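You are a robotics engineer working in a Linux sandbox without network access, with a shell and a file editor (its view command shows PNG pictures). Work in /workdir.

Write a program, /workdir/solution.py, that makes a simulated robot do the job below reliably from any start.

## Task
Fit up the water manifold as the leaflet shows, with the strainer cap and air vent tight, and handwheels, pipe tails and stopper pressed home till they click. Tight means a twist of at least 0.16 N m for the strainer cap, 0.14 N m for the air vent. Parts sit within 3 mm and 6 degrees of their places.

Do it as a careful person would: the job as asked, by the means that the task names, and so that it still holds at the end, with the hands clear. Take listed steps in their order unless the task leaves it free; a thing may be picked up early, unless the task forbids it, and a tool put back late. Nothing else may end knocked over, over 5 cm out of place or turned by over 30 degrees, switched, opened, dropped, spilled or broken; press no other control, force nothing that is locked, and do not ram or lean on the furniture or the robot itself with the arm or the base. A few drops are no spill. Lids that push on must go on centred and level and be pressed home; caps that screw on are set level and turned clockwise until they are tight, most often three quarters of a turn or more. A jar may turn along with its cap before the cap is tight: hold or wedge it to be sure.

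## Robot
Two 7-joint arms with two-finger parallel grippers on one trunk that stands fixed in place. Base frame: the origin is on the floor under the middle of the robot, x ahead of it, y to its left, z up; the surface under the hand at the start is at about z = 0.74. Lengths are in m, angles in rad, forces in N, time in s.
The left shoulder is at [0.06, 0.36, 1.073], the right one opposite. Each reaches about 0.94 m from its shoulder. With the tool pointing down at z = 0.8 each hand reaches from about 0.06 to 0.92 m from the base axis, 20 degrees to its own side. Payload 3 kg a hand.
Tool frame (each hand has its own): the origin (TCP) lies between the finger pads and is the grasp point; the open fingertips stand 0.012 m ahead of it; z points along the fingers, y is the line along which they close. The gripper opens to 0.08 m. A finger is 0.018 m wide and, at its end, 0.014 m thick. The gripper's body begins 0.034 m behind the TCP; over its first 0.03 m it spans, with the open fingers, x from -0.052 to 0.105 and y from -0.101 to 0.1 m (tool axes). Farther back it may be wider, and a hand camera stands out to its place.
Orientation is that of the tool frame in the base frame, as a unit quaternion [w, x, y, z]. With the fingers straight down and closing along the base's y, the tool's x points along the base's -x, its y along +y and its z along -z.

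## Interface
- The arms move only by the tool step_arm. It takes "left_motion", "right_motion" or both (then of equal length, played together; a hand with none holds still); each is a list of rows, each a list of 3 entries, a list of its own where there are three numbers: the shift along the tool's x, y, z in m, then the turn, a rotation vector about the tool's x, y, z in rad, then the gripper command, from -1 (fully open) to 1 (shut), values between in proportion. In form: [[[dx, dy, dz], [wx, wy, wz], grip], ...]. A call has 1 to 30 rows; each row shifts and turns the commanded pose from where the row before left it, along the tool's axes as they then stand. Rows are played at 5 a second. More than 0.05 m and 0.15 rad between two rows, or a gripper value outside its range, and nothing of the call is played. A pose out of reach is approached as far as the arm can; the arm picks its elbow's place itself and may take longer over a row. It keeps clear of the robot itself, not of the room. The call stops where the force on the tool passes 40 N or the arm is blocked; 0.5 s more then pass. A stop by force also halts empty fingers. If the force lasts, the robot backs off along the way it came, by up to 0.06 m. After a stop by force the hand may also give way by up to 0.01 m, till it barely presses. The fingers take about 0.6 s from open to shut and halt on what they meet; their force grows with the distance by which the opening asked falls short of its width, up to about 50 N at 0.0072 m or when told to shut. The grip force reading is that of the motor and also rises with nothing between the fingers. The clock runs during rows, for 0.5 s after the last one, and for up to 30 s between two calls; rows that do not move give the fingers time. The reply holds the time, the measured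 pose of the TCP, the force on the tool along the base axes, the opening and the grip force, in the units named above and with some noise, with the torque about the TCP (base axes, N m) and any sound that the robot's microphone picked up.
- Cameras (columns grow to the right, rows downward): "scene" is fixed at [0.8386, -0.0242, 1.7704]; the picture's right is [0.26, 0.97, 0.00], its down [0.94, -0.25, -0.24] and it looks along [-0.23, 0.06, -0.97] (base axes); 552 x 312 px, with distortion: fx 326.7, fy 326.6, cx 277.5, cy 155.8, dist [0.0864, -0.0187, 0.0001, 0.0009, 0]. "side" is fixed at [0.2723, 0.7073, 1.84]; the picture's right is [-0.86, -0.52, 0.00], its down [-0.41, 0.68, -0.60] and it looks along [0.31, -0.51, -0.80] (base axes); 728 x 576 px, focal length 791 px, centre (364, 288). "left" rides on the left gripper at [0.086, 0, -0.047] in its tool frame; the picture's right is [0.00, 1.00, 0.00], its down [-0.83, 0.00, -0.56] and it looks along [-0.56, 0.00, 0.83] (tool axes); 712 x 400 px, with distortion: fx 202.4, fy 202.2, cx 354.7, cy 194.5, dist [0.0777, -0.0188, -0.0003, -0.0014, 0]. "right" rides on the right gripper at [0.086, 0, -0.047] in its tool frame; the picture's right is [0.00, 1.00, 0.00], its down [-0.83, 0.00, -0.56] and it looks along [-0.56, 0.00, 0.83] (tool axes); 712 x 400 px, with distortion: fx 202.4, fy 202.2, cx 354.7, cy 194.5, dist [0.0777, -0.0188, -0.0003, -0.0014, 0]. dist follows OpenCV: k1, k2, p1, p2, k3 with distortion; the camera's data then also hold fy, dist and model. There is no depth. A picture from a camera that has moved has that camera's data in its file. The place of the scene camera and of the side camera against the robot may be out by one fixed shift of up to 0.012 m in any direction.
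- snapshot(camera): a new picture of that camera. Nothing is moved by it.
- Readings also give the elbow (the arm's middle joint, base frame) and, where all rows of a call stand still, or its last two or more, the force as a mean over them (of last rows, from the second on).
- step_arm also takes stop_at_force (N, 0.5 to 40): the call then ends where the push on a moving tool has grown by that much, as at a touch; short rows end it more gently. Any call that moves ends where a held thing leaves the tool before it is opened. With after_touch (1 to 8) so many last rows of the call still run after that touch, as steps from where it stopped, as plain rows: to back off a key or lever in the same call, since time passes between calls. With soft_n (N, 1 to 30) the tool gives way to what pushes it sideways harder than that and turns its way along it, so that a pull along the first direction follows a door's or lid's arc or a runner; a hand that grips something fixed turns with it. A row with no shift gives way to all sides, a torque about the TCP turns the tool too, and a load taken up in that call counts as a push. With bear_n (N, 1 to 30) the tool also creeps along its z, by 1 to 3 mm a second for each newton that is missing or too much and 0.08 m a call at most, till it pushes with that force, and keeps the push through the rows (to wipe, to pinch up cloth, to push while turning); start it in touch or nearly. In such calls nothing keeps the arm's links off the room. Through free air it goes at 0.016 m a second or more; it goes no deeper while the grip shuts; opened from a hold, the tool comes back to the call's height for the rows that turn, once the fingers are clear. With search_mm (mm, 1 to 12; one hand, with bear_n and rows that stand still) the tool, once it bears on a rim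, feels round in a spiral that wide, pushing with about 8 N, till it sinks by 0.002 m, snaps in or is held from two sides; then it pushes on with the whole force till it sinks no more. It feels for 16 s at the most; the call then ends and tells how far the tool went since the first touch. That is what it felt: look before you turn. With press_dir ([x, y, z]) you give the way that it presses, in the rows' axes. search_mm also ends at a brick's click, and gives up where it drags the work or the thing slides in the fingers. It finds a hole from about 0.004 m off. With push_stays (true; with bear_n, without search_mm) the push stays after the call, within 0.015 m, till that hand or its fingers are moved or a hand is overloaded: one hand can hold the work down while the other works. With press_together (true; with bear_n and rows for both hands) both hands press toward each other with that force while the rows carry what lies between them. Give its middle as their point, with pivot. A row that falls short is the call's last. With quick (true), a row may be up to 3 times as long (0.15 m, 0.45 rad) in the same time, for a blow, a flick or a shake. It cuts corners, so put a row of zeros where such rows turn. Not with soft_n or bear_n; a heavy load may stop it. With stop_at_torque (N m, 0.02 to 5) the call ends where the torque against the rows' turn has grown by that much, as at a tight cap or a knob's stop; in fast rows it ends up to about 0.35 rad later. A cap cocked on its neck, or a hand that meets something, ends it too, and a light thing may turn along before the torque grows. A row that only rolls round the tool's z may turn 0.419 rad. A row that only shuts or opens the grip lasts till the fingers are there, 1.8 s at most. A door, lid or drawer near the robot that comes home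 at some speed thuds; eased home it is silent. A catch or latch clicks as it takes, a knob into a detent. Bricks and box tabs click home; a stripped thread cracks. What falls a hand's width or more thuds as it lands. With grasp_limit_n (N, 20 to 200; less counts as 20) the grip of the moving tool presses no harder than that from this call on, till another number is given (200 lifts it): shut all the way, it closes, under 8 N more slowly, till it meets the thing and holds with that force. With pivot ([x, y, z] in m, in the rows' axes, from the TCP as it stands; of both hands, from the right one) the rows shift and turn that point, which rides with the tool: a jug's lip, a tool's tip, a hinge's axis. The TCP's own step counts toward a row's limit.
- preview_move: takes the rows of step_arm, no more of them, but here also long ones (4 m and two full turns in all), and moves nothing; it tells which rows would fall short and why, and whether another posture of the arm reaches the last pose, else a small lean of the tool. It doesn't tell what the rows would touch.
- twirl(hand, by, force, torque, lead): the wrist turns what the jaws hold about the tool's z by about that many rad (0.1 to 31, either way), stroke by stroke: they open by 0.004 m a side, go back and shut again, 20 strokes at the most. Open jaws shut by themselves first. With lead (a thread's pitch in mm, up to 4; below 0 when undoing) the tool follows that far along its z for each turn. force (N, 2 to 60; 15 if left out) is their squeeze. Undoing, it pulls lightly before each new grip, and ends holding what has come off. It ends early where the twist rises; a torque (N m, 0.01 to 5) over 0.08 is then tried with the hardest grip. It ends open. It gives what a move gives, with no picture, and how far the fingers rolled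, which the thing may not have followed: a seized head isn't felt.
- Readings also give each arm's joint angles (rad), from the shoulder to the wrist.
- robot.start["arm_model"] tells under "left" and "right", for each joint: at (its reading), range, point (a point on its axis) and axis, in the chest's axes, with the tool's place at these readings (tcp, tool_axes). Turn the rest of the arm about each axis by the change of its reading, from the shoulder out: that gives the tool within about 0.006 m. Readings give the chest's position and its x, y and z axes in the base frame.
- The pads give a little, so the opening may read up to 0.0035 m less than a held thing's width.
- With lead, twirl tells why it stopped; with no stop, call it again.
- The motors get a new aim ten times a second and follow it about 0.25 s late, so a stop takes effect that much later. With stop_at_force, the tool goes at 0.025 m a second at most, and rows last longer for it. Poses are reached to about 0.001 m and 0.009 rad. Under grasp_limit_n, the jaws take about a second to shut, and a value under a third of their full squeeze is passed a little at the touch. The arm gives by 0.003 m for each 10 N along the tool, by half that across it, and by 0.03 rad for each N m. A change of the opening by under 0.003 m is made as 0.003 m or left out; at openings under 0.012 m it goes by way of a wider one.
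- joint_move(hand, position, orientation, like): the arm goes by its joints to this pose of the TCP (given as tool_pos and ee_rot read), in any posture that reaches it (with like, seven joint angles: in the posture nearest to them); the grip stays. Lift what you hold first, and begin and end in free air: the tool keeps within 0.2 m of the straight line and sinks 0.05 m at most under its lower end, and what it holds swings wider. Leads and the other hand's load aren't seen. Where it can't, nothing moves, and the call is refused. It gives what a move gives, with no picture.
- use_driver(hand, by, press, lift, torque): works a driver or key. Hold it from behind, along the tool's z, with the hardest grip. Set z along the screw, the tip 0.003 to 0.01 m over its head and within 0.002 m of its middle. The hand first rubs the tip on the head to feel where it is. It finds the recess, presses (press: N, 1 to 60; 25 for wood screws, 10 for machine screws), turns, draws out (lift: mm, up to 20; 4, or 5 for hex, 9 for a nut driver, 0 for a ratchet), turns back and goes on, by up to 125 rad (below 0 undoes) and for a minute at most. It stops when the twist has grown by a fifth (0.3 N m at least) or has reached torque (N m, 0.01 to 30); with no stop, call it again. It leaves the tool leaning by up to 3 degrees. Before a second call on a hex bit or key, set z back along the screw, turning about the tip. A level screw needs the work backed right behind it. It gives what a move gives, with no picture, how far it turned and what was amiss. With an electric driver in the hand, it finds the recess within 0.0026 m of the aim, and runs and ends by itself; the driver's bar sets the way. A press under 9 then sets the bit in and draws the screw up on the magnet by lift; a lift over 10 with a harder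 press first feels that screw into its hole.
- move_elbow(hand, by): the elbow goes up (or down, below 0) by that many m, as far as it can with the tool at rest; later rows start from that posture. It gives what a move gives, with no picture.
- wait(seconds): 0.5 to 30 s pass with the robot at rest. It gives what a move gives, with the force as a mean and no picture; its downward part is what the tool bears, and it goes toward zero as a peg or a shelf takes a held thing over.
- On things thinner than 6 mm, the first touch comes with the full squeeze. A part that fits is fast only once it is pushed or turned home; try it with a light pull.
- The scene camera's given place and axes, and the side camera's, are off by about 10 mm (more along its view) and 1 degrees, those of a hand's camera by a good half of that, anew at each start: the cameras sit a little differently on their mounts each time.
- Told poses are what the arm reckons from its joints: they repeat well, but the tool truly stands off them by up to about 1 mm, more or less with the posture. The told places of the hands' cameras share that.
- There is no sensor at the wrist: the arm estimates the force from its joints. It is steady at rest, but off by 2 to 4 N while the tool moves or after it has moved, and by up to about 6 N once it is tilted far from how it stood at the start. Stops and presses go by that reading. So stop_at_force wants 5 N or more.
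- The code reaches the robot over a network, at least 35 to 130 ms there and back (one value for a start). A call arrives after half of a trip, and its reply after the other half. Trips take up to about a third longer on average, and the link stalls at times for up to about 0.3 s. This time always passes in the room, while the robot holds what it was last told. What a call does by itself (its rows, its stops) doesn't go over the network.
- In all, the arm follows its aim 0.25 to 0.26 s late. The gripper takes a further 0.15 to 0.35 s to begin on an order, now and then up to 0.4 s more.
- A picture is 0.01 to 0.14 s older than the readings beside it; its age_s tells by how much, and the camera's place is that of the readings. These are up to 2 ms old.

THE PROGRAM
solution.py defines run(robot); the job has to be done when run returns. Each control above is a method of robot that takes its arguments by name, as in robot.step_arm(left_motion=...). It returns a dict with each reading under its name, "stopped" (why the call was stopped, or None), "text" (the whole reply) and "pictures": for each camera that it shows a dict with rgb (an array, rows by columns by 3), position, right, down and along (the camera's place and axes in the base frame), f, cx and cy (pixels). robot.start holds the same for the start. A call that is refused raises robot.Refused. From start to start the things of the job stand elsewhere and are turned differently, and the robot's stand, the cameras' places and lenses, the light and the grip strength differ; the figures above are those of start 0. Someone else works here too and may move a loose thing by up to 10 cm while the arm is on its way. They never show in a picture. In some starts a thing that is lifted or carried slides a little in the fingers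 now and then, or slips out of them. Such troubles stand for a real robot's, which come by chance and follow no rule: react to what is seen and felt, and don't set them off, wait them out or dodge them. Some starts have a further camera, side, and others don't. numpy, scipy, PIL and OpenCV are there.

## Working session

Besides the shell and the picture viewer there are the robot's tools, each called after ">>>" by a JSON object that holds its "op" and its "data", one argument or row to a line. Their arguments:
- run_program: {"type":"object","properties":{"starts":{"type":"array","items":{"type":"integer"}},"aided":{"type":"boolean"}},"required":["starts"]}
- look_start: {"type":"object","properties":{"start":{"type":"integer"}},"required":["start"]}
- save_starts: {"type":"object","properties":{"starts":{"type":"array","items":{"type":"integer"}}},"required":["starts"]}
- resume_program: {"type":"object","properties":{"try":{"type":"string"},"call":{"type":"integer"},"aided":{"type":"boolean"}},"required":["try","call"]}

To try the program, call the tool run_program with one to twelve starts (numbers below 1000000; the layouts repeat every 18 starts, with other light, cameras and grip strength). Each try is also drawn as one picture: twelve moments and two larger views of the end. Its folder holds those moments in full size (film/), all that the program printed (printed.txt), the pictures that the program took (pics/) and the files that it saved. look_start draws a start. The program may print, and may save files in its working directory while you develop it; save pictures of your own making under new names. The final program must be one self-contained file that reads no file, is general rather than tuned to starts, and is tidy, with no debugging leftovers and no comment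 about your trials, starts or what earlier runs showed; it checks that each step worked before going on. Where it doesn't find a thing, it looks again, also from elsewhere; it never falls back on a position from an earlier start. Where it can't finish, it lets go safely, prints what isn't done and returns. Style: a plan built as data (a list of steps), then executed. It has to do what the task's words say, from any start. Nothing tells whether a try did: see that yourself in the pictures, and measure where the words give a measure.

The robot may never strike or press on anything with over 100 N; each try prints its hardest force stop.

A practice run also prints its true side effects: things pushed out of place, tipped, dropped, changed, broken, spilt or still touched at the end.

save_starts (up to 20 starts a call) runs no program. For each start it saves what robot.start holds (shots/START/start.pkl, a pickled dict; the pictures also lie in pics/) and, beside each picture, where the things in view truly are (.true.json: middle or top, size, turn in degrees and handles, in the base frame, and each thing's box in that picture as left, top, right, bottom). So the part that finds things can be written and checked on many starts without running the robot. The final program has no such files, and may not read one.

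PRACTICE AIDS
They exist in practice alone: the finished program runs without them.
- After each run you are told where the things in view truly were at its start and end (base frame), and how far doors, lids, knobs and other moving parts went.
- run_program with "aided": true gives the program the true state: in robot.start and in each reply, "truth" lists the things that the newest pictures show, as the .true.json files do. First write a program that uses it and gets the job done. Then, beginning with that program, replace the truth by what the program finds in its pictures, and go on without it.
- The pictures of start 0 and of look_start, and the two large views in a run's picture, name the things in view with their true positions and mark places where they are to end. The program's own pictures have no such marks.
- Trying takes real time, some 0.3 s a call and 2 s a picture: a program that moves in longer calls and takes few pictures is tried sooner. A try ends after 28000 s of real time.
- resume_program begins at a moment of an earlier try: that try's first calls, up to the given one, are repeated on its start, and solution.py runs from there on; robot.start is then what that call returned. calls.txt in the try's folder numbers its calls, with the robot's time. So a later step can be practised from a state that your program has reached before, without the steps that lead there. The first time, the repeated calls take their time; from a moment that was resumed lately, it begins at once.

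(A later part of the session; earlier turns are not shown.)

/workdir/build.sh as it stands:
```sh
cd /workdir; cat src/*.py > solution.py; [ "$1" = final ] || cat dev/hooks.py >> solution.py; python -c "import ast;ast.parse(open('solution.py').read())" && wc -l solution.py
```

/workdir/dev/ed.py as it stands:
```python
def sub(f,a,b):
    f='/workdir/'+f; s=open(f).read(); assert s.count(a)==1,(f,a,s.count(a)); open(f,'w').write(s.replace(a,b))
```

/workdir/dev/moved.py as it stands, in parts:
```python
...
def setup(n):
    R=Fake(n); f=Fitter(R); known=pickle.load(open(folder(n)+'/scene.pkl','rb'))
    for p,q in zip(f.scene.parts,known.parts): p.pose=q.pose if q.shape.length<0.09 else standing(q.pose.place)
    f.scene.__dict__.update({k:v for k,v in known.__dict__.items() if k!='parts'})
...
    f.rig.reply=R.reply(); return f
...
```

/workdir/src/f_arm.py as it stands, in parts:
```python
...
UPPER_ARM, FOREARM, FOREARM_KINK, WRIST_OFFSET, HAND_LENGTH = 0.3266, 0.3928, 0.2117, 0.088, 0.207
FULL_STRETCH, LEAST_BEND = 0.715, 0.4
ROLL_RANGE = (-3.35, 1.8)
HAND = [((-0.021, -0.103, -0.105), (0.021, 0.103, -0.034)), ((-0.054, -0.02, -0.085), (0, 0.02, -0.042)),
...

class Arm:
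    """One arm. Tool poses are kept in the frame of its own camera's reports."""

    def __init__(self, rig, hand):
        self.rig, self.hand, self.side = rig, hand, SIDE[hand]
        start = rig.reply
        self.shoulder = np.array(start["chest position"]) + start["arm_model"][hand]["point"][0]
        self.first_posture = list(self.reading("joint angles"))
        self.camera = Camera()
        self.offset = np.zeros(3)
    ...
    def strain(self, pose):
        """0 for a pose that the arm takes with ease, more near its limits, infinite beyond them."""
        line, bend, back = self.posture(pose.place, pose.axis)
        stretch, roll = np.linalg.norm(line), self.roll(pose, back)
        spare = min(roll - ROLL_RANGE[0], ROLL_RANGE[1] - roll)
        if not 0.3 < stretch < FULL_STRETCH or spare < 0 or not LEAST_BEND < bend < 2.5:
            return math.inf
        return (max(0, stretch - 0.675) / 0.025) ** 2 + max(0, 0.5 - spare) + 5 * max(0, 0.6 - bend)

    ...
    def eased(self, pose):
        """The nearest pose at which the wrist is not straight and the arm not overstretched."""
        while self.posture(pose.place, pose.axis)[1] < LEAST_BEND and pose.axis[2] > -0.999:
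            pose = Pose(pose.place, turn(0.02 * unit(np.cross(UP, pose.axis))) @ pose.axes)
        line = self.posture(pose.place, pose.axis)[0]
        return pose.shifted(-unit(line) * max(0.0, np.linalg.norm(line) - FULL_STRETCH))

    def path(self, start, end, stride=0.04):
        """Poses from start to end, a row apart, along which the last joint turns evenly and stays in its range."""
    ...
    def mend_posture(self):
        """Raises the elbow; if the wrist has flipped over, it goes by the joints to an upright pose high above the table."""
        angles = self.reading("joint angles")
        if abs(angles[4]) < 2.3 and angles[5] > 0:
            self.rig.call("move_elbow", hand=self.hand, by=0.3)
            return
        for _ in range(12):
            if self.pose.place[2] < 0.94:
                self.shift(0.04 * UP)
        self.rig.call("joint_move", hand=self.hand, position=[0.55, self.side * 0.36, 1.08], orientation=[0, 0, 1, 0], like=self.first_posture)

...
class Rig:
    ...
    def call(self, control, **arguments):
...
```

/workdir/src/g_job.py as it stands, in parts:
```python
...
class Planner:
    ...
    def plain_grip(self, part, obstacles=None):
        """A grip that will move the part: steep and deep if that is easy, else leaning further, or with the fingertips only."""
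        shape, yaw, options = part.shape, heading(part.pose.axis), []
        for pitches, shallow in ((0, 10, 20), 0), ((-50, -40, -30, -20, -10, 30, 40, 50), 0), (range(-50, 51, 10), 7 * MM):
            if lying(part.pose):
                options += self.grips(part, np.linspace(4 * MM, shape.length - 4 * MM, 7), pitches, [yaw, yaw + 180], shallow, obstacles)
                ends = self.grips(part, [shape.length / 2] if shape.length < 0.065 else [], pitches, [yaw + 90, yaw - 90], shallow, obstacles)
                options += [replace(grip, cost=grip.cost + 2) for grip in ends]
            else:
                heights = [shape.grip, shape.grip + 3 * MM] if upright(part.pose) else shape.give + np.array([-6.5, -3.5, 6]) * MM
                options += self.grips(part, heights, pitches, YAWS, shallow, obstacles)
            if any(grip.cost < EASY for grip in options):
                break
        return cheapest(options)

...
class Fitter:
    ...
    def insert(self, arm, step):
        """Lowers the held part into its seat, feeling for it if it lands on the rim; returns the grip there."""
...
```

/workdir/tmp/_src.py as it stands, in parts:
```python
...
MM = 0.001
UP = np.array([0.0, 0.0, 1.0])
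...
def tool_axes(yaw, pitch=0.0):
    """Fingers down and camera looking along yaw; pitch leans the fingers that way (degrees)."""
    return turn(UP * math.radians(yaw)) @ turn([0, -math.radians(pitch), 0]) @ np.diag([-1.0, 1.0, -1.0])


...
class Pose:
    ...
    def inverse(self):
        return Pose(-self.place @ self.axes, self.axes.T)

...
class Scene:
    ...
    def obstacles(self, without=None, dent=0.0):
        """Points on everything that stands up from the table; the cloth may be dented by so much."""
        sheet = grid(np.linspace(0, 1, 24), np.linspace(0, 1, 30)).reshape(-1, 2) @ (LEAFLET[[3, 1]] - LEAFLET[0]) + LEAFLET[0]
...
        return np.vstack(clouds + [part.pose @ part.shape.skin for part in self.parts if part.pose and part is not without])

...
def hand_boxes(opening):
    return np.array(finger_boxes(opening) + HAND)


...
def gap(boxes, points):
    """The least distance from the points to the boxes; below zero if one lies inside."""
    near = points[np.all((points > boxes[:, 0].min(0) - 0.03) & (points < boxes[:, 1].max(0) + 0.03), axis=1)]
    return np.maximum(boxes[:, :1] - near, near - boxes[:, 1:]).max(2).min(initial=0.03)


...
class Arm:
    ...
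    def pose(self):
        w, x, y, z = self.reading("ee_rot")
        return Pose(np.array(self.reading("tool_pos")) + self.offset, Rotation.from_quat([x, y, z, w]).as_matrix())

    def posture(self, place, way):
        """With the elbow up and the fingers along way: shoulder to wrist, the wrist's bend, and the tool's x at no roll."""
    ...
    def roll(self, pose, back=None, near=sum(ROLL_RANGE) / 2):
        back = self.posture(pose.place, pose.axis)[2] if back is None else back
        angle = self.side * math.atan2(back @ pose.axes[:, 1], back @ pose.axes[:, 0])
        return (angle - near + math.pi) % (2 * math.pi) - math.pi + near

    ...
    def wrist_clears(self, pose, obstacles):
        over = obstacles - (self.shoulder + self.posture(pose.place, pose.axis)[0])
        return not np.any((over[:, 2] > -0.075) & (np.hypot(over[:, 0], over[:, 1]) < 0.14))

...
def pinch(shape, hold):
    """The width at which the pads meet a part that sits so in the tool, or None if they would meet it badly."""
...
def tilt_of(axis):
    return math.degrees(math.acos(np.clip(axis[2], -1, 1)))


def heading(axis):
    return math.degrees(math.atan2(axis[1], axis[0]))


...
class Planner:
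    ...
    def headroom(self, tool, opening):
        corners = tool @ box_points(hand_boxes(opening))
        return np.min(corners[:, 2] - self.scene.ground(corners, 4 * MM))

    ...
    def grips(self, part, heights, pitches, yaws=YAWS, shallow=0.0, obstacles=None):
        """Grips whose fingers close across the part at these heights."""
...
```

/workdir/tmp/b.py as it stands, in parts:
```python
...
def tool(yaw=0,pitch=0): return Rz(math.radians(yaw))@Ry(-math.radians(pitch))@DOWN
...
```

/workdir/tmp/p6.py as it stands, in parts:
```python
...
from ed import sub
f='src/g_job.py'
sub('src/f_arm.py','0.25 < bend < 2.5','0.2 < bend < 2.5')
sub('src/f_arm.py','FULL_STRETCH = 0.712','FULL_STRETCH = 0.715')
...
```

```bash
cd /workdir; cat src/a_geom.py src/e_scene.py; cat dev/moved.py
```

```text
import itertools
import math
import re
from dataclasses import dataclass, replace
from functools import cached_property

import cv2
import numpy as np
from scipy.optimize import least_squares
from scipy.spatial.transform import Rotation

MM = 0.001
UP = np.array([0.0, 0.0, 1.0])
TABLE = 0.74
HANDS = ("left", "right")
SIDE = {"left": 1, "right": -1}


class Trouble(Exception):
    """A step did not work out; the message says what was seen or felt."""


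# ---------------------------------------------------------------- geometry

def unit(v):
    v = np.asarray(v, float)
    return v / np.maximum(np.linalg.norm(v, axis=-1, keepdims=True), 1e-12)


def turn(vector):
    return Rotation.from_rotvec(np.asarray(vector, float)).as_matrix()


def turn_vector(matrix):
    return Rotation.from_matrix(matrix).as_rotvec()


def frame(z, x):
    """The axes whose z is given and whose x lies nearest to the given one."""
    z = unit(z)
    x = unit(x - z * (z @ x))
    return np.column_stack([x, np.cross(z, x), z])


def tool_axes(yaw, pitch=0.0):
    """Fingers down and camera looking along yaw; pitch leans the fingers that way (degrees)."""
    return turn(UP * math.radians(yaw)) @ turn([0, -math.radians(pitch), 0]) @ np.diag([-1.0, 1.0, -1.0])


def level(angle):
    return np.array([math.cos(angle), math.sin(angle), 0.0])


def grid(*axes):
    return np.stack(np.meshgrid(*axes, indexing="ij"), -1)


def softened(residuals):
    """Residuals whose squares add up to a Cauchy loss."""
    return np.sign(residuals) * np.sqrt(np.log1p(residuals ** 2))


# ---------------------------------------------------------------- what is known about the table

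FOUND = 0.42


def within(pose, half_x, half_y, points):
    local = pose.inverse() @ points
    return (abs(local[..., 0]) < half_x) & (abs(local[..., 1]) < half_y)


def heap(covered):
    """Points on a dome over the cloth that covers these cells of the floor plan."""
    outline = np.zeros(covered.shape, np.uint8)
    cells = cv2.findNonZero(cv2.morphologyEx(np.uint8(covered), cv2.MORPH_OPEN, np.ones((7, 7), np.uint8)))
    if cells is not None:
        middle = cells[np.linalg.norm(cells - np.median(cells, 0), axis=-1).argmin()]
        cv2.fillConvexPoly(outline, cv2.convexHull(cells[np.linalg.norm(cells - middle, axis=-1) < 0.25 / CELL]), 1)
    top = np.minimum(2 * CELL * cv2.distanceTransform(outline, cv2.DIST_L2, 5), 0.15)[::2, ::2]
    return np.vstack([FLOOR_PLAN[::2, ::2][(top > height) & (top < height + 0.03)] + (TABLE + height) * UP
                      for height in np.arange(0.004, 0.15, 0.012)])


class Scene:
    def __init__(self, parts):
        self.parts = parts
        self.manifold = self.leaflet = None
        self.boards = []
        self.table = np.zeros(FLOOR_PLAN.shape[:2], np.uint8)
        self.cups = self.cloth = np.zeros((0, 3))

    def read(self, views):
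        """Finds the table, the large things on it and all loose parts."""
        self.move_manifold(find_manifold(views))
        self.boards, self.leaflet = find_boards(views), find_leaflet(views)
        seen = evidence(views, FLOOR_PLAN + TABLE * UP)
        bare = cv2.morphologyEx(np.uint8(seen["wood"] + seen["board"] > 0.7), cv2.MORPH_OPEN, np.ones((5, 5), np.uint8))
        _, labels = cv2.connectedComponents(cv2.dilate(bare, np.ones((3, 3), np.uint8)))
        largest = bare & (labels == np.bincount(labels[bare > 0]).argmax())
        cv2.fillConvexPoly(self.table, cv2.convexHull(cv2.findNonZero(largest)), 1)
        self.cloth = heap(seen["red"] > 0.5)
        self.find(self.loose(), views)
        self.place_cups()

    def move_manifold(self, seen):
        """Takes the manifold's new place, level on the table, and moves what is fitted to it along."""
        new = Pose(seen.place * [1, 1, 0] + TABLE * UP, frame(UP, seen.axes[:, 0]))
        for part in self.parts:
            if part.fitted:
                part.pose = new @ self.manifold.inverse() @ part.pose
        self.manifold = new

    def place_cups(self):
        """The cups are on the board that the tails stand on; their feet tell which way round it lies."""
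        feet = [part.pose.place for part in self.loose() if part.shape is TAIL and part.pose and part.pose.axis[2] > 0.9]
        known = np.array(feet + list(self.cups))
        ways = [board @ Pose(np.zeros(3), turn(UP * k * math.pi / 2)) @ CUPS for board in self.boards for k in range(4)]
        if len(known) and ways:
            self.cups = max(ways, key=lambda cups: np.exp(-np.linalg.norm(known[:, None] - cups, axis=2).min(1) / 0.02).sum())

    def obstacles(self, without=None, dent=0.0):
        """Points on everything that stands up from the table; the cloth may be dented by so much."""
        sheet = grid(np.linspace(0, 1, 24), np.linspace(0, 1, 30)).reshape(-1, 2) @ (LEAFLET[[3, 1]] - LEAFLET[0]) + LEAFLET[0]
        clouds = [self.manifold @ MANIFOLD_SKIN, self.leaflet @ sheet, self.cloth - dent * UP] + [cup + CUP.skin for cup in self.cups]
        return np.vstack(clouds + [part.pose @ part.shape.skin for part in self.parts if part.pose and part is not without])

    def free_spots(self):
        """Spots of flat table or board, well inside the table, and how much room there is round each."""
        blocked = cv2.erode(self.table, np.ones((13, 13), np.uint8))
        columns, rows = np.clip(plan_cells(self.obstacles()), 0, np.array(blocked.shape[::-1]) - 1).T
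        blocked[rows, columns] = 0
        blocked[within(self.manifold, *PLATE[0, :2] - 0.02, FLOOR_PLAN)] = 0
        room = cv2.distanceTransform(blocked, cv2.DIST_L2, 5) * CELL
        raised = np.uint8(self.ground(FLOOR_PLAN) > TABLE)
        flat = cv2.distanceTransform(1 - cv2.morphologyEx(raised, cv2.MORPH_GRADIENT, np.ones((3, 3), np.uint8)), cv2.DIST_L2, 5) * CELL
        good, room = ((flat > 0.024) & (room > 0.03))[::3, ::3], np.minimum(room, 1.5 * flat)
        spots = FLOOR_PLAN[::3, ::3][good]
        return spots + self.ground(spots)[:, None] * UP, room[::3, ::3][good]

    def loose(self):
        return [part for part in self.parts if not part.fitted]

    def ground(self, points, margin=0.0):
        """The height of whatever flat thing lies under these points, or within the margin beside them."""
        raised = within(self.manifold, *PLATE[0, :2] + margin, points)
        for board in self.boards:
            raised |= within(board, BOARD_SIDE / 2 + margin, BOARD_SIDE / 2 + margin, points)
        return np.where(raised, BOARD_TOP, TABLE)

    def rest_poses(self, shape, spot):
        """The ways in which a shape can rest with its middle over this spot."""
        axes = [UP] if shape is TAIL else [UP, -UP]
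        for rise in shape.lying:
            axes += [level(angle) * math.cos(rise) + UP * math.sin(rise) for angle in np.arange(8 if shape is TAIL else 16) * math.pi / 8]
        return [along((spot - axis * shape.length / 2) * [1, 1, 0] + UP * (self.ground(spot) + shape.lowest(axis[2])), axis) for axis in axes]

    def settle(self, part, pose, views, reaches=(5, 3, 2)):
        """The pose near this one that fits the pictures best."""
        if abs(pose.axis[2]) < 0.97:
            pivot = UP * part.shape.length / 2
            return Pose(*refine(views, part.probes, pose.place, pose.axes, freedom((5, 5, 3), (6, 6, 15)), reaches, pivot))
        pivot = UP * part.shape.length * (pose.axis[2] < 0)
        for steps in (reaches[:-1], reaches[-2:]):
            pose = pose.shifted(UP * (self.ground(pose @ pivot) - (pose @ pivot)[2]))
            pose = Pose(*refine(views, part.probes, pose.place, pose.axes, freedom((5, 5, 0.2), (0, 0, 0)), steps, pivot))
        return pose

    def candidates(self, part, views, layers, area):
        shifts = grid(np.arange(-9, 10, 3) * MM, np.arange(-9, 10, 3) * MM, [0.0]).reshape(-1, 3)
        if part.shape is STRAINER:
            scores = [layers[2]["white"] * layers[1]["grey"], layers[0]["grey"]]
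        else:
            scores = [layers[0][part.colour], layers[2 if part.shape is TAIL else 1][part.colour]]
        seeds = []
        for score in scores:
            for strength, spot in peaks(cv2.GaussianBlur(score * area, (0, 0), 1.3), 4, 6):
                if strength > 0.2 and all(np.linalg.norm(spot - seed) > 9 * MM for seed in seeds):
                    seeds.append(spot)
        rough = []
        for spot in seeds:
            near = best_views(views, spot + (TABLE + 0.02) * UP, 5)
            for pose in self.rest_poses(part.shape, spot):
                score = likeness(part, pose, near[:4], shifts)
                rough.append((score.max(), pose.shifted(shifts[score.argmax()]), near))
        for _, pose, near in sorted(rough, key=lambda each: -each[0])[:8]:
            pose = self.settle(part, pose, near)
            yield likeness(part, pose, near)[0], part, pose

    def find(self, parts, views, area=True):
        """Looks for these parts anywhere on the table; the best likenesses take their places first."""
        layers = [evidence(views, FLOOR_PLAN + (TABLE + height) * UP) for height in (0.014, 0.026, 0.058)]
        taken = self.table * 0
        for cell in plan_cells(self.manifold @ MANIFOLD_SKIN):
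            cv2.circle(taken, tuple(int(k) for k in cell), 1, 1, -1)
        area = area & (self.table > taken) & ~within(self.leaflet, -LEAFLET[0, 0], LEAFLET[0, 1], FLOOR_PLAN)
        options = [option for part in parts for option in self.candidates(part, views, layers, area)]
        before = {part: part.pose for part in parts}
        for part in parts:
            part.pose = None
        for score, part, pose in sorted(options, key=lambda each: -each[0]):
            if score > FOUND and part.pose is None and all(
                    other.pose is None or np.linalg.norm(other.middle() - part.middle(pose)) > 14 * MM for other in self.parts):
                reversed_ends = part.unsure and before[part] and before[part].axis @ pose.axis < -0.5
                part.pose = part.upended(pose) if reversed_ends else pose


def make_parts():
    parts = [Part("strainer", STRAINER, "grey"), Part("strainer cap", CAP, "brass"), Part("air vent", VENT, "brass"),
             Part("stopper", STOPPER, "black")]
    parts += [Part(f"{colour} handwheel", WHEEL, colour) for colour in ("blue", "green", "yellow", "black")]
    return parts + [Part(f"{colour} pipe tail", TAIL, colour) for colour in ("blue", "green", "yellow")]
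"""How often can a part that someone has moved not be gripped?"""
from load import *
import math,copy
from scipy.spatial import cKDTree
from dry import Fake
from S import *
def setup(n):
    R=Fake(n); f=Fitter(R); known=pickle.load(open(folder(n)+'/scene.pkl','rb'))
    for p,q in zip(f.scene.parts,known.parts): p.pose=q.pose if q.shape.length<0.09 else standing(q.pose.place)
    f.scene.__dict__.update({k:v for k,v in known.__dict__.items() if k!='parts'})
    for arm in f.arms: R.put(arm.hand,f.station(arm,*PARK)); R.state[arm.hand+'_joint angles']=[0,0,0,0,0,1]+[arm.roll(f.station(arm,*PARK))]
    f.rig.reply=R.reply(); return f
def situations(n,count):
    f=setup(n); sc=f.scene; rng=np.random.default_rng(n)
    for steps in leaflet_plan():
        for step in steps:
            p=f.parts[step.part]; home=p.pose; tree=cKDTree(sc.obstacles(p)[:,:2]); k=0
            for _ in range(200):
                by=level(rng.uniform(0,6.29))*rng.uniform(0.05,0.1); c=p.middle(home); A=turn(UP*rng.uniform(-0.6,0.6))
                q=Pose(c+by+A@(home.place-c),A@home.axes); sk=q@p.shape.skin
                if tree.query(sk[:,:2])[0].min()<0.008 or abs(sc.ground(sk)-sc.ground(c)).max()>1e-4 or within(sc.manifold,.155,.085,sk).any() or within(sc.leaflet,.0965,.21,sk).any() or not sc.table[tuple(plan_cells(c+by)[::-1])]: continue
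                p.pose=q; yield f,step,p; k+=1
                if k==count: break
            p.pose,p.fitted=f.planner.seat(step),True
if __name__=='__main__':
    bad=[]; total=0
    for n in map(int,sys.argv[1:]):
        for i,(f,step,p) in enumerate(situations(n,3)):
            total+=1
            if f.planner.any_grip(p): continue
            sc=f.scene; why=[]
            cl=sc.cloth; sc.cloth=cl[:0]
            if f.planner.any_grip(p): why.append('shirt')
            sc.cloth=cl
            for o in sc.loose():
                if o is not p and np.linalg.norm(o.middle()-p.middle())<0.12:
                    keep=o.pose; o.pose=None
                    if f.planner.any_grip(p): why.append(o.name)
                    o.pose=keep
            print(n,i,p.name,'lying' if lying(p.pose) else '',(p.middle()*1e3).round(),'leaflet',(sc.leaflet.inverse()@p.middle()*1e3)[:2].round(),'manifold',(sc.manifold.inverse()@p.middle()*1e3)[:2].round(),why,flush=True)
    print('total',total)
```

```bash
cd /workdir/dev; cat > t17.py <<'E'
from moved import *
import S as SS
f=setup(35); p=f.parts['blue handwheel']; print(p.pose.place, p.pose.axis, f.scene.leaflet.inverse()@p.pose.place, f.scene.leaflet.place, heading(f.scene.leaflet.axes[:,0]))
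SS.LEAST_BEND=0.0
out=[]
for sh in (0,7*MM):
  for g in f.planner.grips(p,[p.shape.grip,p.shape.grip+3*MM],np.arange(-60,61,2.5),range(0,360,5),sh):
    l,b,_=g.arm.posture(g.tool.place,g.tool.axis)
    out.append((round(b,2),round(np.linalg.norm(l),3),round(g.cost,1),g.arm.hand,round(heading(-g.tool.axes[:,0])),round(tilt_of(-g.tool.axis),1),round(heading(g.tool.axis)),sh))
out.sort(reverse=True); print(len(out))
for o in out[:25]: print(o)
E
python t17.py; cat ../src/c_shapes.py | grep -n "WHEEL\|LEAFLET" | head
```

```text
[0.942 0.291 0.739] [0. 0. 1.] [-0.045  0.291 -0.001] [ 0.992 -0.     0.74 ] 0.7798748993652291
3
(0.38, np.float64(0.715), np.float64(8.3), 'left', 175, 35.0, -5, 0.007)
(0.34, np.float64(0.714), np.float64(9.5), 'left', -175, 37.5, 5, 0.007)
(0.31, np.float64(0.712), np.float64(8.3), 'left', 180, 37.5, 0, 0.007)
```

```bash
cd /workdir/dev; cat > t17.py <<'E'
from moved import *
import S as SS
f=setup(35); p=f.parts['blue handwheel']; arm=f.arms[0]
SS.LEAST_BEND=0.0
print(p.shape.grip,p.shape.length,p.shape.radius)
obst=f.scene.obstacles(p)
for h in (p.shape.grip,p.shape.grip+3*MM):
 for sh in (0,7*MM):
  for pitch in (-30,-35,-40,-45,-50,-55):
    axes=tool_axes(175,pitch); point=p.pose@(UP*h)
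    back=max(sh,(1.5*MM-f.planner.headroom(Pose(point,axes),2*p.shape.radius+0.01))/-axes[2,2])
    tool=Pose(point-back*axes[:,2],axes); l,b,_=arm.posture(tool.place,tool.axis)
    w=pinch(p.shape,tool.inverse()@p.pose)
    print(round(h*1e3),sh,pitch,'back',round(back*1e3,1),'stretch',round(np.linalg.norm(l),4),'bend',round(b,2),'w',w,'wrist',arm.wrist_clears(tool,obst),'gap',round(gap(hand_boxes(0.05),tool.inverse()@obst)*1e3,1),'roll',round(arm.roll(tool),2))
E
python t17.py; grep -n "WHEEL *=" -A3 ../src/*.py | head; ls ../shots/35/pics | head -20
```

```text
0.023 0.0273 0.016
23 0 -30 back 0.0 stretch 0.7269 bend 0.59 w 0.032 wrist True gap 2.5 roll -3.16
23 0 -35 back 0.0 stretch 0.7202 bend 0.48 w 0.032 wrist True gap 4.1 roll -3.16
23 0 -40 back 0.0 stretch 0.7157 bend 0.27 w 0.032 wrist False gap 6.0 roll -3.17
23 0 -45 back 0.0 stretch 0.7134 bend 0.13 w 0.032 wrist False gap 1.8 roll -3.19
23 0 -50 back 2.2 stretch 0.7243 bend 0.19 w 0.032 wrist False gap -5.2 roll 2.3
23 0 -55 back 12.5 stretch 0.7641 bend 0.25 w None wrist True gap -9.2 roll 0.04
23 0.007 -30 back 7.0 stretch 0.722 bend 0.6 w 0.032 wrist True gap 9.2 roll -3.16
23 0.007 -35 back 7.0 stretch 0.7149 bend 0.38 w 0.032 wrist True gap 11.1 roll -3.16
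23 0.007 -40 back 7.0 stretch 0.7099 bend 0.22 w 0.032 wrist False gap 13.0 roll -3.17
23 0.007 -45 back 7.0 stretch 0.7073 bend 0.09 w 0.032 wrist False gap 4.9 roll -3.23
23 0.007 -50 back 7.0 stretch 0.7822 bend 0.35 w 0.032 wrist True gap -3.2 roll 0.36
23 0.007 -55 back 12.5 stretch 0.7641 bend 0.25 w None wrist True gap -9.2 roll 0.04
26 0 -30 back 0.0 stretch 0.7262 bend 0.6 w 0.032 wrist True gap 5.1 roll -3.16
26 0 -35 back 0.0 stretch 0.7194 bend 0.48 w 0.032 wrist True gap 6.6 roll -3.16
26 0 -40 back 0.0 stretch 0.7149 bend 0.27 w 0.032 wrist False gap 8.2 roll -3.17
26 0 -45 back 0.0 stretch 0.7125 bend 0.13 w 0.032 wrist False gap 4.0 roll -3.19
26 0 -50 back 0.0 stretch 0.7184 bend 0.12 w 0.032 wrist False gap -4.5 roll -3.72
26 0 -55 back 7.2 stretch 0.7683 bend 0.25 w 0.032 wrist True gap -9.7 roll 0.05
26 0.007 -30 back 7.0 stretch 0.7213 bend 0.6 w None wrist True gap 7.7 roll -3.16
26 0.007 -35 back 7.0 stretch 0.7141 bend 0.38 w None wrist True gap 10.6 roll -3.16
26 0.007 -40 back 7.0 stretch 0.709 bend 0.22 w None wrist False gap 13.3 roll -3.17
26 0.007 -45 back 7.0 stretch 0.7064 bend 0.09 w None wrist False gap 7.0 roll -3.23
26 0.007 -50 back 7.0 stretch 0.7824 bend 0.35 w None wrist True gap -1.0 roll 0.32
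26 0.007 -55 back 7.2 stretch 0.7683 bend 0.25 w 0.032 wrist True gap -9.7 roll 0.05
../src/d_things.py:5:WHEEL = Turned([(0, 10.6, 12.5, 10.6, "own"), (12.5, 14.5, 13.5, 16, "own"), (13.5, 16, 24.5, 16, "own"), (24.5, 16, 27.3, 13, "own")],
../src/d_things.py-6-               marks=[(27.3, 7, "white")], rims=[(0, 10.6), (0, 4.2), (13.5, 15.3), (27.3, 13), (27.3, 7)], lying=(22,), grip=23, give=2.5)
../src/d_things.py-7-TAIL = Turned([(0, 7.5, 100, 7.5, "own")], rims=[(0, 7.5), (100, 7.5)], grip=80, give=28)
../src/d_things.py-8-STOPPER = Turned([(0, 6.2, 1.5, 7.4, "own"), (1.5, 7.4, 26.5, 7.4, "own"), (26.5, 10.9, 39, 10.9, "own"), (39, 10.9, 41, 9, "own")],ls: cannot access '../shots/35/pics': No such file or directory
```

```bash
cd /workdir; cat > /tmp/e.py <<'E'
import sys; sys.path.insert(0,'/workdir/dev')
from ed import sub
sub('src/f_arm.py','''FULL_STRETCH, LEAST_BEND = 0.715, 0.4
''','''FULL_STRETCH = 0.716
''')
sub('src/f_arm.py','''class Arm:
''','''def too_straight(line, bend):
    """Whether the wrist is so straight that it might flip over; only a stretched arm may come close to that."""
    return bend < np.interp(np.linalg.norm(line), (0.68, 0.705), (0.4, 0.2))


class Arm:
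''')
sub('src/f_arm.py','''spare < 0 or not LEAST_BEND < bend < 2.5:''','''spare < 0 or bend > 2.5 or too_straight(line, bend):''')
sub('src/f_arm.py','''while self.posture(pose.place, pose.axis)[1] < LEAST_BEND and''','''while too_straight(*self.posture(pose.place, pose.axis)[:2]) and''')
sub('src/f_arm.py','''        self.rig.call("joint_move", hand=self.hand, position=[0.55, self.side * 0.36, 1.08], orientation=[0, 0, 1, 0], like=self.first_posture)''',
'''        above = self.eased(Pose(self.pose.place * [1, 1, 0] + 1.1 * UP, tool_axes(0))).place
        self.rig.call("joint_move", hand=self.hand, position=above.tolist(), orientation=[0, 0, 1, 0], like=self.first_posture)''')
sub('src/g_job.py','''(range(-50, 51, 10), 7 * MM)''','''(range(-50, 51, 5), 7 * MM)''')
E
python /tmp/e.py; bash build.sh; cd dev; sed -i 's/b<0.36/b<0.19/' dry.py; cat load.py | head -20; python dry.py 35
```

```text
1924 solution.py
import glob,pickle,os,sys,types,time
import numpy as np
np.set_printoptions(precision=3,suppress=True,linewidth=200)
def source(): return ''.join(open(f).read() for f in sorted(glob.glob('/workdir/src/*.py')))
S=types.ModuleType('S'); sys.modules['S']=S
open('/workdir/tmp/_src.py','w').write(source())
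exec(compile(source(),'/workdir/tmp/_src.py','exec'),S.__dict__)
def folder(n): return glob.glob(f'/workdir/runs/00[78]_start{n}')[0]
def load(n,cal=True):
    cams={h:S.Camera() for h in S.HANDS}; d=folder(n)
    if cal:
        c=pickle.load(open(d+'/cal.pkl','rb'))
        for h in cams: cams[h].__dict__.update(c[h])
    vs=[]
    for f in sorted(glob.glob(d+'/v*.pkl')):
        h='left' if '_left' in os.path.basename(f) else 'right'
        v=S.View(pickle.load(open(f,'rb')),cams[h],0.08); v.name=os.path.basename(f)[1:-4]; v.hand=h; vs.append(v)
    if cal: S.balance([v for v in vs if 'sur' in v.name],cams.values())
    T=[]
    for t in pickle.load(open(d+'/truth.pkl','rb')):
The manifold is fitted up.
17 |s:L20|sc:LpR|av:L10pRhpL|gh:L|yh:L20|bh:L|bh:L35(8)pR|bpt:R|gpt:R|s:RpR8hpL|ypt:R rows 1582 looks 40 126s moved 33 {(('strainer cap', 'draw_near'), 'hand'): -6.2}
```

>>> {"op": "run_program", "data": {
  "starts": [89,83,86,90,88]
}}

```text
start 89: the program ran to its end; ended at 1771 s after 686 calls; force stops 1, the hardest at 43 N; side effects: manifold wheel yellow on the floor; picture: runs/024_start89/film.png
truly, at the start (base frame, m): water manifold middle [0.693, 0.017, 0.776], turned 172.0 degrees; strainer middle [0.82, 0.415, 0.776], turned -90.0 degrees; strainer cap middle [0.82, 0.345, 0.763], turned -90.0 degrees; air vent middle [0.559, 0.277, 0.754], turned -129.0 degrees; handwheel middle [0.943, 0.292, 0.753], turned 149.0 degrees; pipe tail middle [0.714, -0.384, 0.798], turned -90.0 degrees; handwheel middle [0.824, 0.285, 0.761], turned -58.0 degrees; pipe tail middle [0.634, -0.254, 0.798], turned -90.0 degrees; handwheel middle [0.879, 0.506, 0.753], turned -165.0 degrees; pipe tail middle [0.714, -0.254, 0.798],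 turned -90.0 degrees; handwheel middle [0.692, 0.316, 0.761], turned 102.0 degrees; blanking stopper middle [0.773, -0.294, 0.759], turned 57.0 degrees; pipe board middle [0.714, -0.314, 0.752], turned -90.0 degrees; valve parts board middle [0.755, 0.35, 0.744], turned -90.0 degrees; orange work t-shirt middle [0.712, -0.569, 0.784], its own corners (two of the hem, then the upper outer ends) [[0.72, -0.662, 0.743], [0.694, -0.558, 0.742], [0.841, -0.649, 0.752], [0.653, -0.637, 0.741]], the middle of its top edge [0.744, -0.458, 0.745], 12% lying open
truly, at the end (base frame, m): water manifold middle [0.672, 0.006, 0.776], turned 175.0 degrees; strainer middle [0.788, -0.04, 0.792], turned -165.0 degrees; strainer cap middle [0.788, -0.04, 0.812], turned -100.0 degrees; air vent middle [0.544, -0.018, 0.822], turned 35.0 degrees; handwheel middle [0.736, -0.036, 0.816], turned 68.0 degrees; pipe tail middle [0.714, -0.384, 0.798], turned -90.0 degrees; handwheel middle [0.689, -0.031, 0.816], turned -59.0 degrees; pipe tail middle [0.634, -0.254, 0.798], turned -90.0 degrees; handwheel middle [1.579, 1.491, 0.016], turned 43.0 degrees; pipe tail middle [0.714, -0.254, 0.798], turned -90.0 degrees; handwheel middle [0.593, -0.022, 0.816], turned 100.0 degrees; blanking stopper middle [0.773, -0.294, 0.759], turned 57.0 degrees; orange work t-shirt middle [0.712, -0.569, 0.784], its own corners (two of the hem, then the upper outer ends) [[0.72, -0.662, 0.743], [0.694, -0.558, 0.742], [0.841, -0.649, 0.752], [0.653, -0.637, 0.741]], the middle of its top edge [0.744, -0.458, 0.745], 12% lying open; pipe board middle [0.714, -0.314, 0.752], turned -90.0 degrees
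Setback: the yellow handwheel is no longer between the fingers; trying again.
Setback: the yellow handwheel is nowhere to be seen; trying again.
Setback: the fingers met something on the way down to the blue handwheel; trying again.
Setback: the yellow handwheel is nowhere to be seen; trying again.
Setback: the yellow handwheel is nowhere to be seen; trying again.
Setback: the yellow handwheel is nowhere to be seen; trying again.
Stopping: the yellow handwheel is nowhere to be seen.
Not fitted: stopper, yellow handwheel, blue pipe tail, green pipe tail, yellow pipe tail.

start 83: the program ran to its end; ended at 869 s after 331 calls; force stops 5, the hardest at 43 N; side effects: none; picture: runs/024_start83/film.png
truly, at the start (base frame, m): water manifold middle [0.711, -0.053, 0.776], turned -91.0 degrees; strainer middle [0.77, 0.315, 0.776], turned -90.0 degrees; strainer cap middle [0.77, 0.245, 0.763], turned -90.0 degrees; air vent middle [0.869, 0.145, 0.754], turned 121.0 degrees; handwheel middle [0.61, 0.193, 0.761], turned -99.0 degrees; pipe tail middle [0.68, -0.484, 0.798], turned -96.0 degrees; handwheel middle [0.695, 0.31, 0.761], turned -90.0 degrees; pipe tail middle [0.614, -0.346, 0.798], turned -96.0 degrees; handwheel middle [0.668, 0.396, 0.753], turned -58.0 degrees; pipe tail middle [0.694, -0.354, 0.798], turned -96.0 degrees; handwheel middle [0.711, 0.233, 0.761], turned -167.0 degrees; blanking stopper middle [0.655, -0.413, 0.759], turned -85.0 degrees; pipe board middle [0.688, -0.414, 0.752], turned -96.0 degrees; valve parts board middle [0.705, 0.25, 0.744], turned -90.0 degrees; leaflet middle [0.948, -0.086, 0.873], turned -91.0 degrees
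truly, at the end (base frame, m): water manifold middle [0.711, -0.053, 0.776], turned -91.0 degrees; strainer middle [0.747, 0.067, 0.792], turned -92.0 degrees; strainer cap middle [0.747, 0.067, 0.812], turned -90.0 degrees; air vent middle [0.745, -0.178, 0.822], turned -15.0 degrees; handwheel middle [0.746, 0.015, 0.816], turned -112.0 degrees; pipe tail middle [0.676, 0.016, 0.834], turned -99.0 degrees; handwheel middle [0.746, -0.033, 0.816], turned -51.0 degrees; pipe tail middle [0.676, -0.032, 0.834], turned -60.0 degrees; handwheel middle [0.745, -0.081, 0.816], turned -28.0 degrees; pipe tail middle [0.675, -0.08, 0.834], turned -107.0 degrees; handwheel middle [0.745, -0.129, 0.816], turned -129.0 degrees; blanking stopper middle [0.675, -0.128, 0.805], turned -17.0 degrees; orange work t-shirt middle [0.662, -0.668, 0.784], its own corners (two of the hem, then the upper outer ends) [[0.67, -0.762, 0.743], [0.644, -0.658, 0.742], [0.791, -0.749, 0.752], [0.603, -0.737, 0.741]], the middle of its top edge [0.694, -0.558, 0.745], 12% lying open; pipe board middle [0.688, -0.414, 0.752], turned -96.0 degrees
The manifold is fitted up.

start 86: the program ran to its end; ended at 978 s after 383 calls; force stops 2, the hardest at 44 N; side effects: none; picture: runs/024_start86/film.png
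truly, at the start (base frame, m): water manifold middle [0.628, -0.146, 0.776], turned -7.0 degrees; strainer middle [0.66, 0.216, 0.776], turned 170.0 degrees; strainer cap middle [0.709, 0.161, 0.763], turned -93.0 degrees; air vent middle [0.72, 0.352, 0.754], turned -44.0 degrees; handwheel middle [0.814, 0.035, 0.753], turned -26.0 degrees; pipe tail middle [0.664, -0.515, 0.798], turned -94.0 degrees; handwheel middle [0.66, 0.269, 0.761], turned 11.0 degrees; pipe tail middle [0.594, -0.379, 0.798], turned -94.0 degrees; handwheel middle [0.888, 0.123, 0.753], turned 171.0 degrees; pipe tail middle [0.674, -0.385, 0.798], turned -94.0 degrees; handwheel middle [0.765, 0.198, 0.761], turned 18.0 degrees; blanking stopper middle [0.714, -0.389, 0.759], turned -62.0 degrees; valve parts board middle [0.705, 0.2, 0.744], turned -90.0 degrees; pipe board middle [0.669, -0.445, 0.752], turned -94.0 degrees; leaflet middle [0.967, -0.116, 0.873], turned -89.0 degrees
truly, at the end (base frame, m): water manifold middle [0.628, -0.146, 0.776], turned -7.0 degrees; strainer middle [0.513, -0.095, 0.792], turned 168.0 degrees; strainer cap middle [0.513, -0.095, 0.812], turned -95.0 degrees; air vent middle [0.756, -0.127, 0.822], turned 68.0 degrees; handwheel middle [0.565, -0.102, 0.816], turned 172.0 degrees; pipe tail middle [0.556, -0.172, 0.834], turned -95.0 degrees; handwheel middle [0.612, -0.108, 0.816], turned 9.0 degrees; pipe tail middle [0.603, -0.178, 0.834], turned -95.0 degrees; handwheel middle [0.66, -0.115, 0.816], turned 130.0 degrees; pipe tail middle [0.651, -0.184, 0.834], turned -95.0 degrees; handwheel middle [0.708, -0.121, 0.816], turned 135.0 degrees; blanking stopper middle [0.698, -0.19, 0.805], turned -92.0 degrees; pipe board middle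 [0.669, -0.445, 0.752], turned -94.0 degrees; orange work t-shirt middle [0.662, -0.719, 0.784], its own corners (two of the hem, then the upper outer ends) [[0.67, -0.812, 0.743], [0.644, -0.708, 0.742], [0.791, -0.799, 0.752], [0.603, -0.787, 0.741]], the middle of its top edge [0.694, -0.608, 0.745], 12% lying open
Setback: the fingers met something on the way down to the air vent; trying again.
The manifold is fitted up.

start 90: the program ran to its end; ended at 865 s after 333 calls; force stops 5, the hardest at 44 N; side effects: none; picture: runs/024_start90/film.png
truly, at the start (base frame, m): water manifold middle [0.77, -0.012, 0.776], turned 98.0 degrees; strainer middle [0.808, 0.264, 0.776], turned -117.0 degrees; strainer cap middle [0.731, 0.248, 0.763], turned -21.0 degrees; air vent middle [0.64, 0.331, 0.762], turned -91.0 degrees; handwheel middle [0.858, 0.231, 0.761], turned -133.0 degrees; pipe tail middle [0.755, -0.39, 0.798], turned -90.0 degrees; handwheel middle [0.723, 0.344, 0.761], turned 88.0 degrees; pipe tail middle [0.675, -0.26, 0.798], turned -90.0 degrees; handwheel middle [0.653, 0.381, 0.761], turned -148.0 degrees; pipe tail middle [0.755, -0.26, 0.798], turned -90.0 degrees; handwheel middle [0.823, 0.32, 0.761], turned -47.0 degrees; blanking stopper middle [0.693, -0.358, 0.758], turned 12.0 degrees; pipe board middle [0.755, -0.32, 0.752], turned -90.0 degrees; valve parts board middle [0.755, 0.315, 0.744], turned -96.0 degrees; orange work t-shirt middle [0.712, -0.619, 0.784], its own corners (two of the hem, then the upper outer ends) [[0.72, -0.712, 0.743], [0.694, -0.608, 0.742], [0.841, -0.699, 0.752], [0.653, -0.687, 0.741]], the middle of its top edge [0.744, -0.508, 0.745], 12% lying open
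truly, at the end (base frame, m): water manifold middle [0.77, -0.012, 0.776], turned 97.0 degrees; strainer middle [0.751, -0.136, 0.792], turned -111.0 degrees; strainer cap middle [0.751, -0.136, 0.812], turned -22.0 degrees; air vent middle [0.719, 0.107, 0.822], turned 111.0 degrees; handwheel middle [0.744, -0.084, 0.816], turned -155.0 degrees; pipe tail middle [0.813, -0.075, 0.834], turned -99.0 degrees; handwheel middle [0.738, -0.037, 0.816], turned 97.0 degrees; pipe tail middle [0.807, -0.027, 0.834], turned -110.0 degrees; handwheel middle [0.731, 0.011, 0.816], turned -149.0 degrees; pipe tail middle [0.801, 0.02, 0.834], turned -112.0 degrees; handwheel middle [0.725, 0.059, 0.816], turned -49.0 degrees; blanking stopper middle [0.794, 0.068, 0.805], turned -40.0 degrees; orange work t-shirt middle [0.712, -0.619, 0.784], its own corners (two of the hem, then the upper outer ends) [[0.72, -0.712, 0.743], [0.694, -0.608, 0.742], [0.841, -0.699, 0.752], [0.653, -0.687, 0.741]], the middle of its top edge [0.744, -0.508, 0.745], 12% lying open
The manifold is fitted up.

start 88: the program ran to its end; ended at 971 s after 368 calls; force stops 5, the hardest at 43 N; side effects: none; picture: runs/024_start88/film.png
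truly, at the start (base frame, m): water manifold middle [0.744, 0.002, 0.776], turned 92.0 degrees; strainer middle [0.745, 0.361, 0.776], turned 141.0 degrees; strainer cap middle [0.663, 0.236, 0.763], turned -63.0 degrees; air vent middle [0.714, 0.534, 0.754], turned 86.0 degrees; handwheel middle [0.592, 0.128, 0.753], turned 125.0 degrees; pipe tail middle [0.705, -0.39, 0.798], turned -90.0 degrees; handwheel middle [0.77, 0.281, 0.761], turned 21.0 degrees; pipe tail middle [0.625, -0.26, 0.798], turned -90.0 degrees; handwheel middle [0.882, 0.291, 0.753], turned 10.0 degrees; pipe tail middle [0.705, -0.26, 0.798], turned -90.0 degrees; handwheel middle [0.65, 0.306, 0.761], turned -73.0 degrees; blanking stopper middle [0.656, -0.329, 0.759], turned 52.0 degrees; pipe board middle [0.705, -0.32, 0.752], turned -90.0 degrees; valve parts board middle [0.705, 0.3, 0.744], turned -90.0 degrees
truly, at the end (base frame, m): water manifold middle [0.743, 0.001, 0.776], turned 92.0 degrees; strainer middle [0.711, -0.119, 0.792], turned 159.0 degrees; strainer cap middle [0.712, -0.12, 0.812], turned -66.0 degrees; air vent middle [0.704, 0.125, 0.822], turned 23.0 degrees; handwheel middle [0.71, -0.068, 0.816], turned -177.0 degrees; pipe tail middle [0.78, -0.065, 0.834], turned -91.0 degrees; handwheel middle [0.709, -0.02, 0.816], turned -31.0 degrees; pipe tail middle [0.779, -0.017, 0.834], turned -170.0 degrees; handwheel middle [0.707, 0.028, 0.816], turned -178.0 degrees; pipe tail middle [0.777, 0.031, 0.834], turned -100.0 degrees; handwheel middle [0.705, 0.076, 0.816], turned -125.0 degrees; blanking stopper middle [0.775, 0.079, 0.805], turned -92.0 degrees; orange work t-shirt middle [0.662, -0.619, 0.784], its own corners (two of the hem, then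 the upper outer ends) [[0.67, -0.712, 0.743], [0.644, -0.608, 0.742], [0.791, -0.699, 0.752], [0.603, -0.687, 0.741]], the middle of its top edge [0.694, -0.508, 0.745], 12% lying open; pipe board middle [0.705, -0.32, 0.752], turned -90.0 degrees; valve parts board middle [0.705, 0.3, 0.744], turned -90.0 degrees
The manifold is fitted up.
```

```bash
cd /workdir; cat dev/lg.sh; grep -n "=====\|Setback" runs/024_start89/log.txt | cut -c1-120; awk '/===== yellow handwheel/{c++} c==1' runs/024_start89/log.txt | head -30 | cut -c1-260
```

```text
# usage: lg.sh run start [from-pattern] [lines]
f=$(ls -d /workdir/runs/$(printf %03d $1)_start$2)/log.txt
sed -n "/${3:-.}/,\$p" $f | grep -v "{} .*\['stops so far[^']*'\]$" | sed "s/'stops so far[^']*',\? \?//" | uniq | sed -e 's/step_arm //; s/stop_at_force/saf/; s/ \+/ /g; s/stopped in row/row/; s/ (left hand)//; s/ (right hand)//; s/measure_manifold/mm/; s/ off \[.*//; s/ z\[0. 0. 1.\]//; s/| vs truth/T/' | cut -c1-${W:-170} | head -${4:-60}
3:[36|60] fit ==================== strainer
16:[55|127] fit ==================== strainer cap
42:[98|304] fit ==================== air vent
74:[167|532] fit ==================== green handwheel
91:[189|582] fit ==================== yellow handwheel
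96:Setback: the yellow handwheel is no longer between the fingers; trying again.
100:[262|740] fit ==================== black handwheel
115:[282|788] fit ==================== yellow handwheel
120:Setback: the yellow handwheel is nowhere to be seen; trying again.
123:[352|954] fit ==================== blue handwheel
127:Setback: the fingers met something on the way down to the blue handwheel; trying again.
130:[426|1144] fit ==================== yellow handwheel
135:Setback: the yellow handwheel is nowhere to be seen; trying again.
138:[497|1312] fit ==================== blue handwheel
162:[535|1426] fit ==================== yellow handwheel
167:Setback: the yellow handwheel is nowhere to be seen; trying again.
170:[606|1582] fit ==================== yellow handwheel
175:Setback: the yellow handwheel is nowhere to be seen; trying again.
178:[677|1743] fit ==================== yellow handwheel
[189|582] fit ==================== yellow handwheel
[192|590]  confirm -> w39 True [878.83 505.26 739.92] z[0. 0. 1.] 
[192|590]  take left yellow handwheel [878.8 505.3 762.9] yaw 20 tilt 20.0 cost 2.9 w 32/48
[195|597]     . step_arm left {'stop_at_force': 9} [878.9 506.3 762.8] F [-0.3, -1.1, 2.7] o 0.0479 []
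[198|602]    . step_arm left {} [842.8 426.  880.1] F [-0.1, -1.4, 0.5] o 0.0 ['heard: thud', 'stopped in row 8 (left hand): the held thing left the tool; the commanded pose is now the measured one']
Setback: the yellow handwheel is no longer between the fingers; trying again.
[199|603]   . step_arm left {} [842.8 426.2 880.2] F [0.4, -0.7, 0.9] o 0.0081 ['heard: thud, thud']
[200|604] survey 
[262|740] survey -> manifold [672.33   4.25 740.  ] z[0. 0. 1.] stopper [773.0, -295.0, 759.0]; blue handwheel [943.0, 290.0, 753.0]; yellow handwheel None; black handwheel [693.0, 315.0, 761.0]; blue pipe tail [713.0, -385.0, 798.0]; green pipe tail [633.0, -
[262|740] fit ==================== black handwheel
[267|762]  confirm -> w64 True [692.45 314.72 747.94] z[0. 0. 1.] 
[267|762]  take left black handwheel [692.5 314.7 770.9] yaw -0 tilt 0.0 cost 0.9 w 32/48
[270|770]     . step_arm left {'stop_at_force': 9} [691.7 315.5 770.8] F [-0.9, -1.8, 2.2] o 0.0479 []
[274|777]  check_hold -> w65 SLID hold [ 0.04 -0.   27.24] z[ 0.  0. -1.] 
[274|777]  measure_manifold -> w65  0.70 [672.27   4.62] yaw 174.68 off [ 0.6  -1.01  0.56]
[275|780]    . step_arm left {'stop_at_force': 6} [592.7 -22.3 845.9] F [-1.0, -2.0, 0.3] o 0.0302 []
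[276|781]    . step_arm left {'stop_at_force': 6} [592.8 -22.3 840.7] F [-2.0, -1.3, 2.3] o 0.0302 []
[277|783]    . step_arm left {'stop_at_force': 6} [592.8 -22.7 830. ] F [-0.8, -0.6, 1.0] o 0.0302 ['stopped in row 7 (left hand) FORCE']
[277|783]  depth -> 9.2 lateral [-0.   -0.41] [593.4 -23.7 830.6] yaw -1 tilt 0.2
[277|783]  depth -> 9.2 lateral [-0.   -0.41] [593.4 -23.7 830.6] yaw -1 tilt 0.2
[277|783]  depth -> 9.2 lateral [-0.   -0.41] [593.4 -23.7 830.6] yaw -1 tilt 0.2
[278|785]    . step_arm left {'stop_at_force': 25} [592.7 -22.6 828.7] F [-0.4, -0.9, 0.2] o 0.0302 ['heard: snap', 'stopped in row 8 (left hand) FORCE']
[282|788]   measure_manifold -> w66  0.65 [672.5    4.59] yaw 174.73 off [ 0.61 -0.83  0.47]
[282|788]  see_in_seat -> w66 rise -0.9 
```

```bash
cd /workdir; grep -n -B14 "Setback" runs/024_start86/log.txt | cut -c1-260; echo; grep -n -B10 "Setback: the fingers met" runs/024_start89/log.txt | cut -c1-260
```

```text
20-[65|150]  check_hold -> w18 ok hold [ 0.28  0.   19.9 ] z[ 0. -0. -1.] 
21-[65|150]  measure_manifold -> w18  0.71 [ 628.32 -144.81] yaw -7.21 off [-0.71  0.51  0.36]
22-[66|153]    . step_arm left {'stop_at_force': 6} [515.4 -96.  831.1] F [-2.0, 0.4, -0.2] o 0.038 []
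23-[67|154]    . step_arm left {'stop_at_force': 6} [514.2 -94.8 825.3] F [-1.5, 0.4, -0.6] o 0.038 []
24-[68|156]    . step_arm left {'stop_at_force': 6} [513.7 -95.7 820. ] F [-1.8, 0.2, 1.4] o 0.038 ['stopped in row 4 (left hand) FORCE']
25-[68|156]  depth -> 3.5 lateral [-1.03 -0.12] [513.  -95.2 820.4] yaw -2 tilt 0.3
26-[68|156]  depth -> 3.5 lateral [-1.03 -0.12] [513.  -95.2 820.4] yaw -2 tilt 0.3
27-[69|232]    . twirl left {'by': 31, 'force': 20, 'torque': 0.32, 'lead': 1.5} [513.6 -95.5 818. ] F [-1.3, -0.9, 1.6] o 0.0578 ['fingers rolled: 18.675', 'strokes: 8', 'stopped: the twist at the wrist rose to the torque asked for']
28-[73|236]   measure_manifold -> w19  0.71 [ 627.55 -144.6 ] yaw -7.31 off [-1.3   0.4   0.49]
29-[73|236]  see_in_seat -> w19 rise -0.6 
30-[73|236] fit ==================== air vent
31-[78|246]  confirm -> w21 True [740.28 333.43 754.08] z[-0.72  0.69  0.  ] 
32-[78|246]  take left air vent [714.3 358.3 754.1] yaw -44 tilt 0.0 cost 0.5 w 28/44
33-[81|253]     . step_arm left {'stop_at_force': 9} [714.9 357.4 777.7] F [-0.6, -1.6, 0.2] o 0.0438 ['stopped in row 2 (left hand) FORCE']
34:Setback: the fingers met something on the way down to the air vent; trying again.

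117-[285|799]    measure_manifold -> w67  0.75 [672.33   4.76] yaw 174.72 off [ 0.4  -0.87  0.59]
118-[289|809]    measure_manifold -> w69  0.71 [672.35   4.51] yaw 174.73 off [ 0.36 -0.77  0.27]
119-[289|809]   see_in_seat -> w69 NOT SEEN
120-Setback: the yellow handwheel is nowhere to be seen; trying again.
121-[289|809] survey 
122-[352|954] survey -> manifold [672.33   4.23 740.  ] z[0. 0. 1.] stopper [773.0, -296.0, 759.0]; blue handwheel [943.0, 290.0, 754.0]; yellow handwheel None; blue pipe tail [713.0, -385.0, 798.0]; green pipe tail [633.0, -254.0, 798.0]; yellow pipe tail [71
123-[352|954] fit ==================== blue handwheel
124-[358|987]  confirm -> w94 True [943.07 290.3  739.93] z[0. 0. 1.] 
125-[358|987]  take left blue handwheel [943.1 290.3 765.9] yaw 180 tilt 40.0 cost 7.7 w 32/48
126-[361|996]     . step_arm left {'stop_at_force': 9} [943.4 292.3 780.2] F [0.1, -0.8, 0.5] o 0.0479 ['stopped in row 2 (left hand) FORCE']
127:Setback: the fingers met something on the way down to the blue handwheel; trying again.
```

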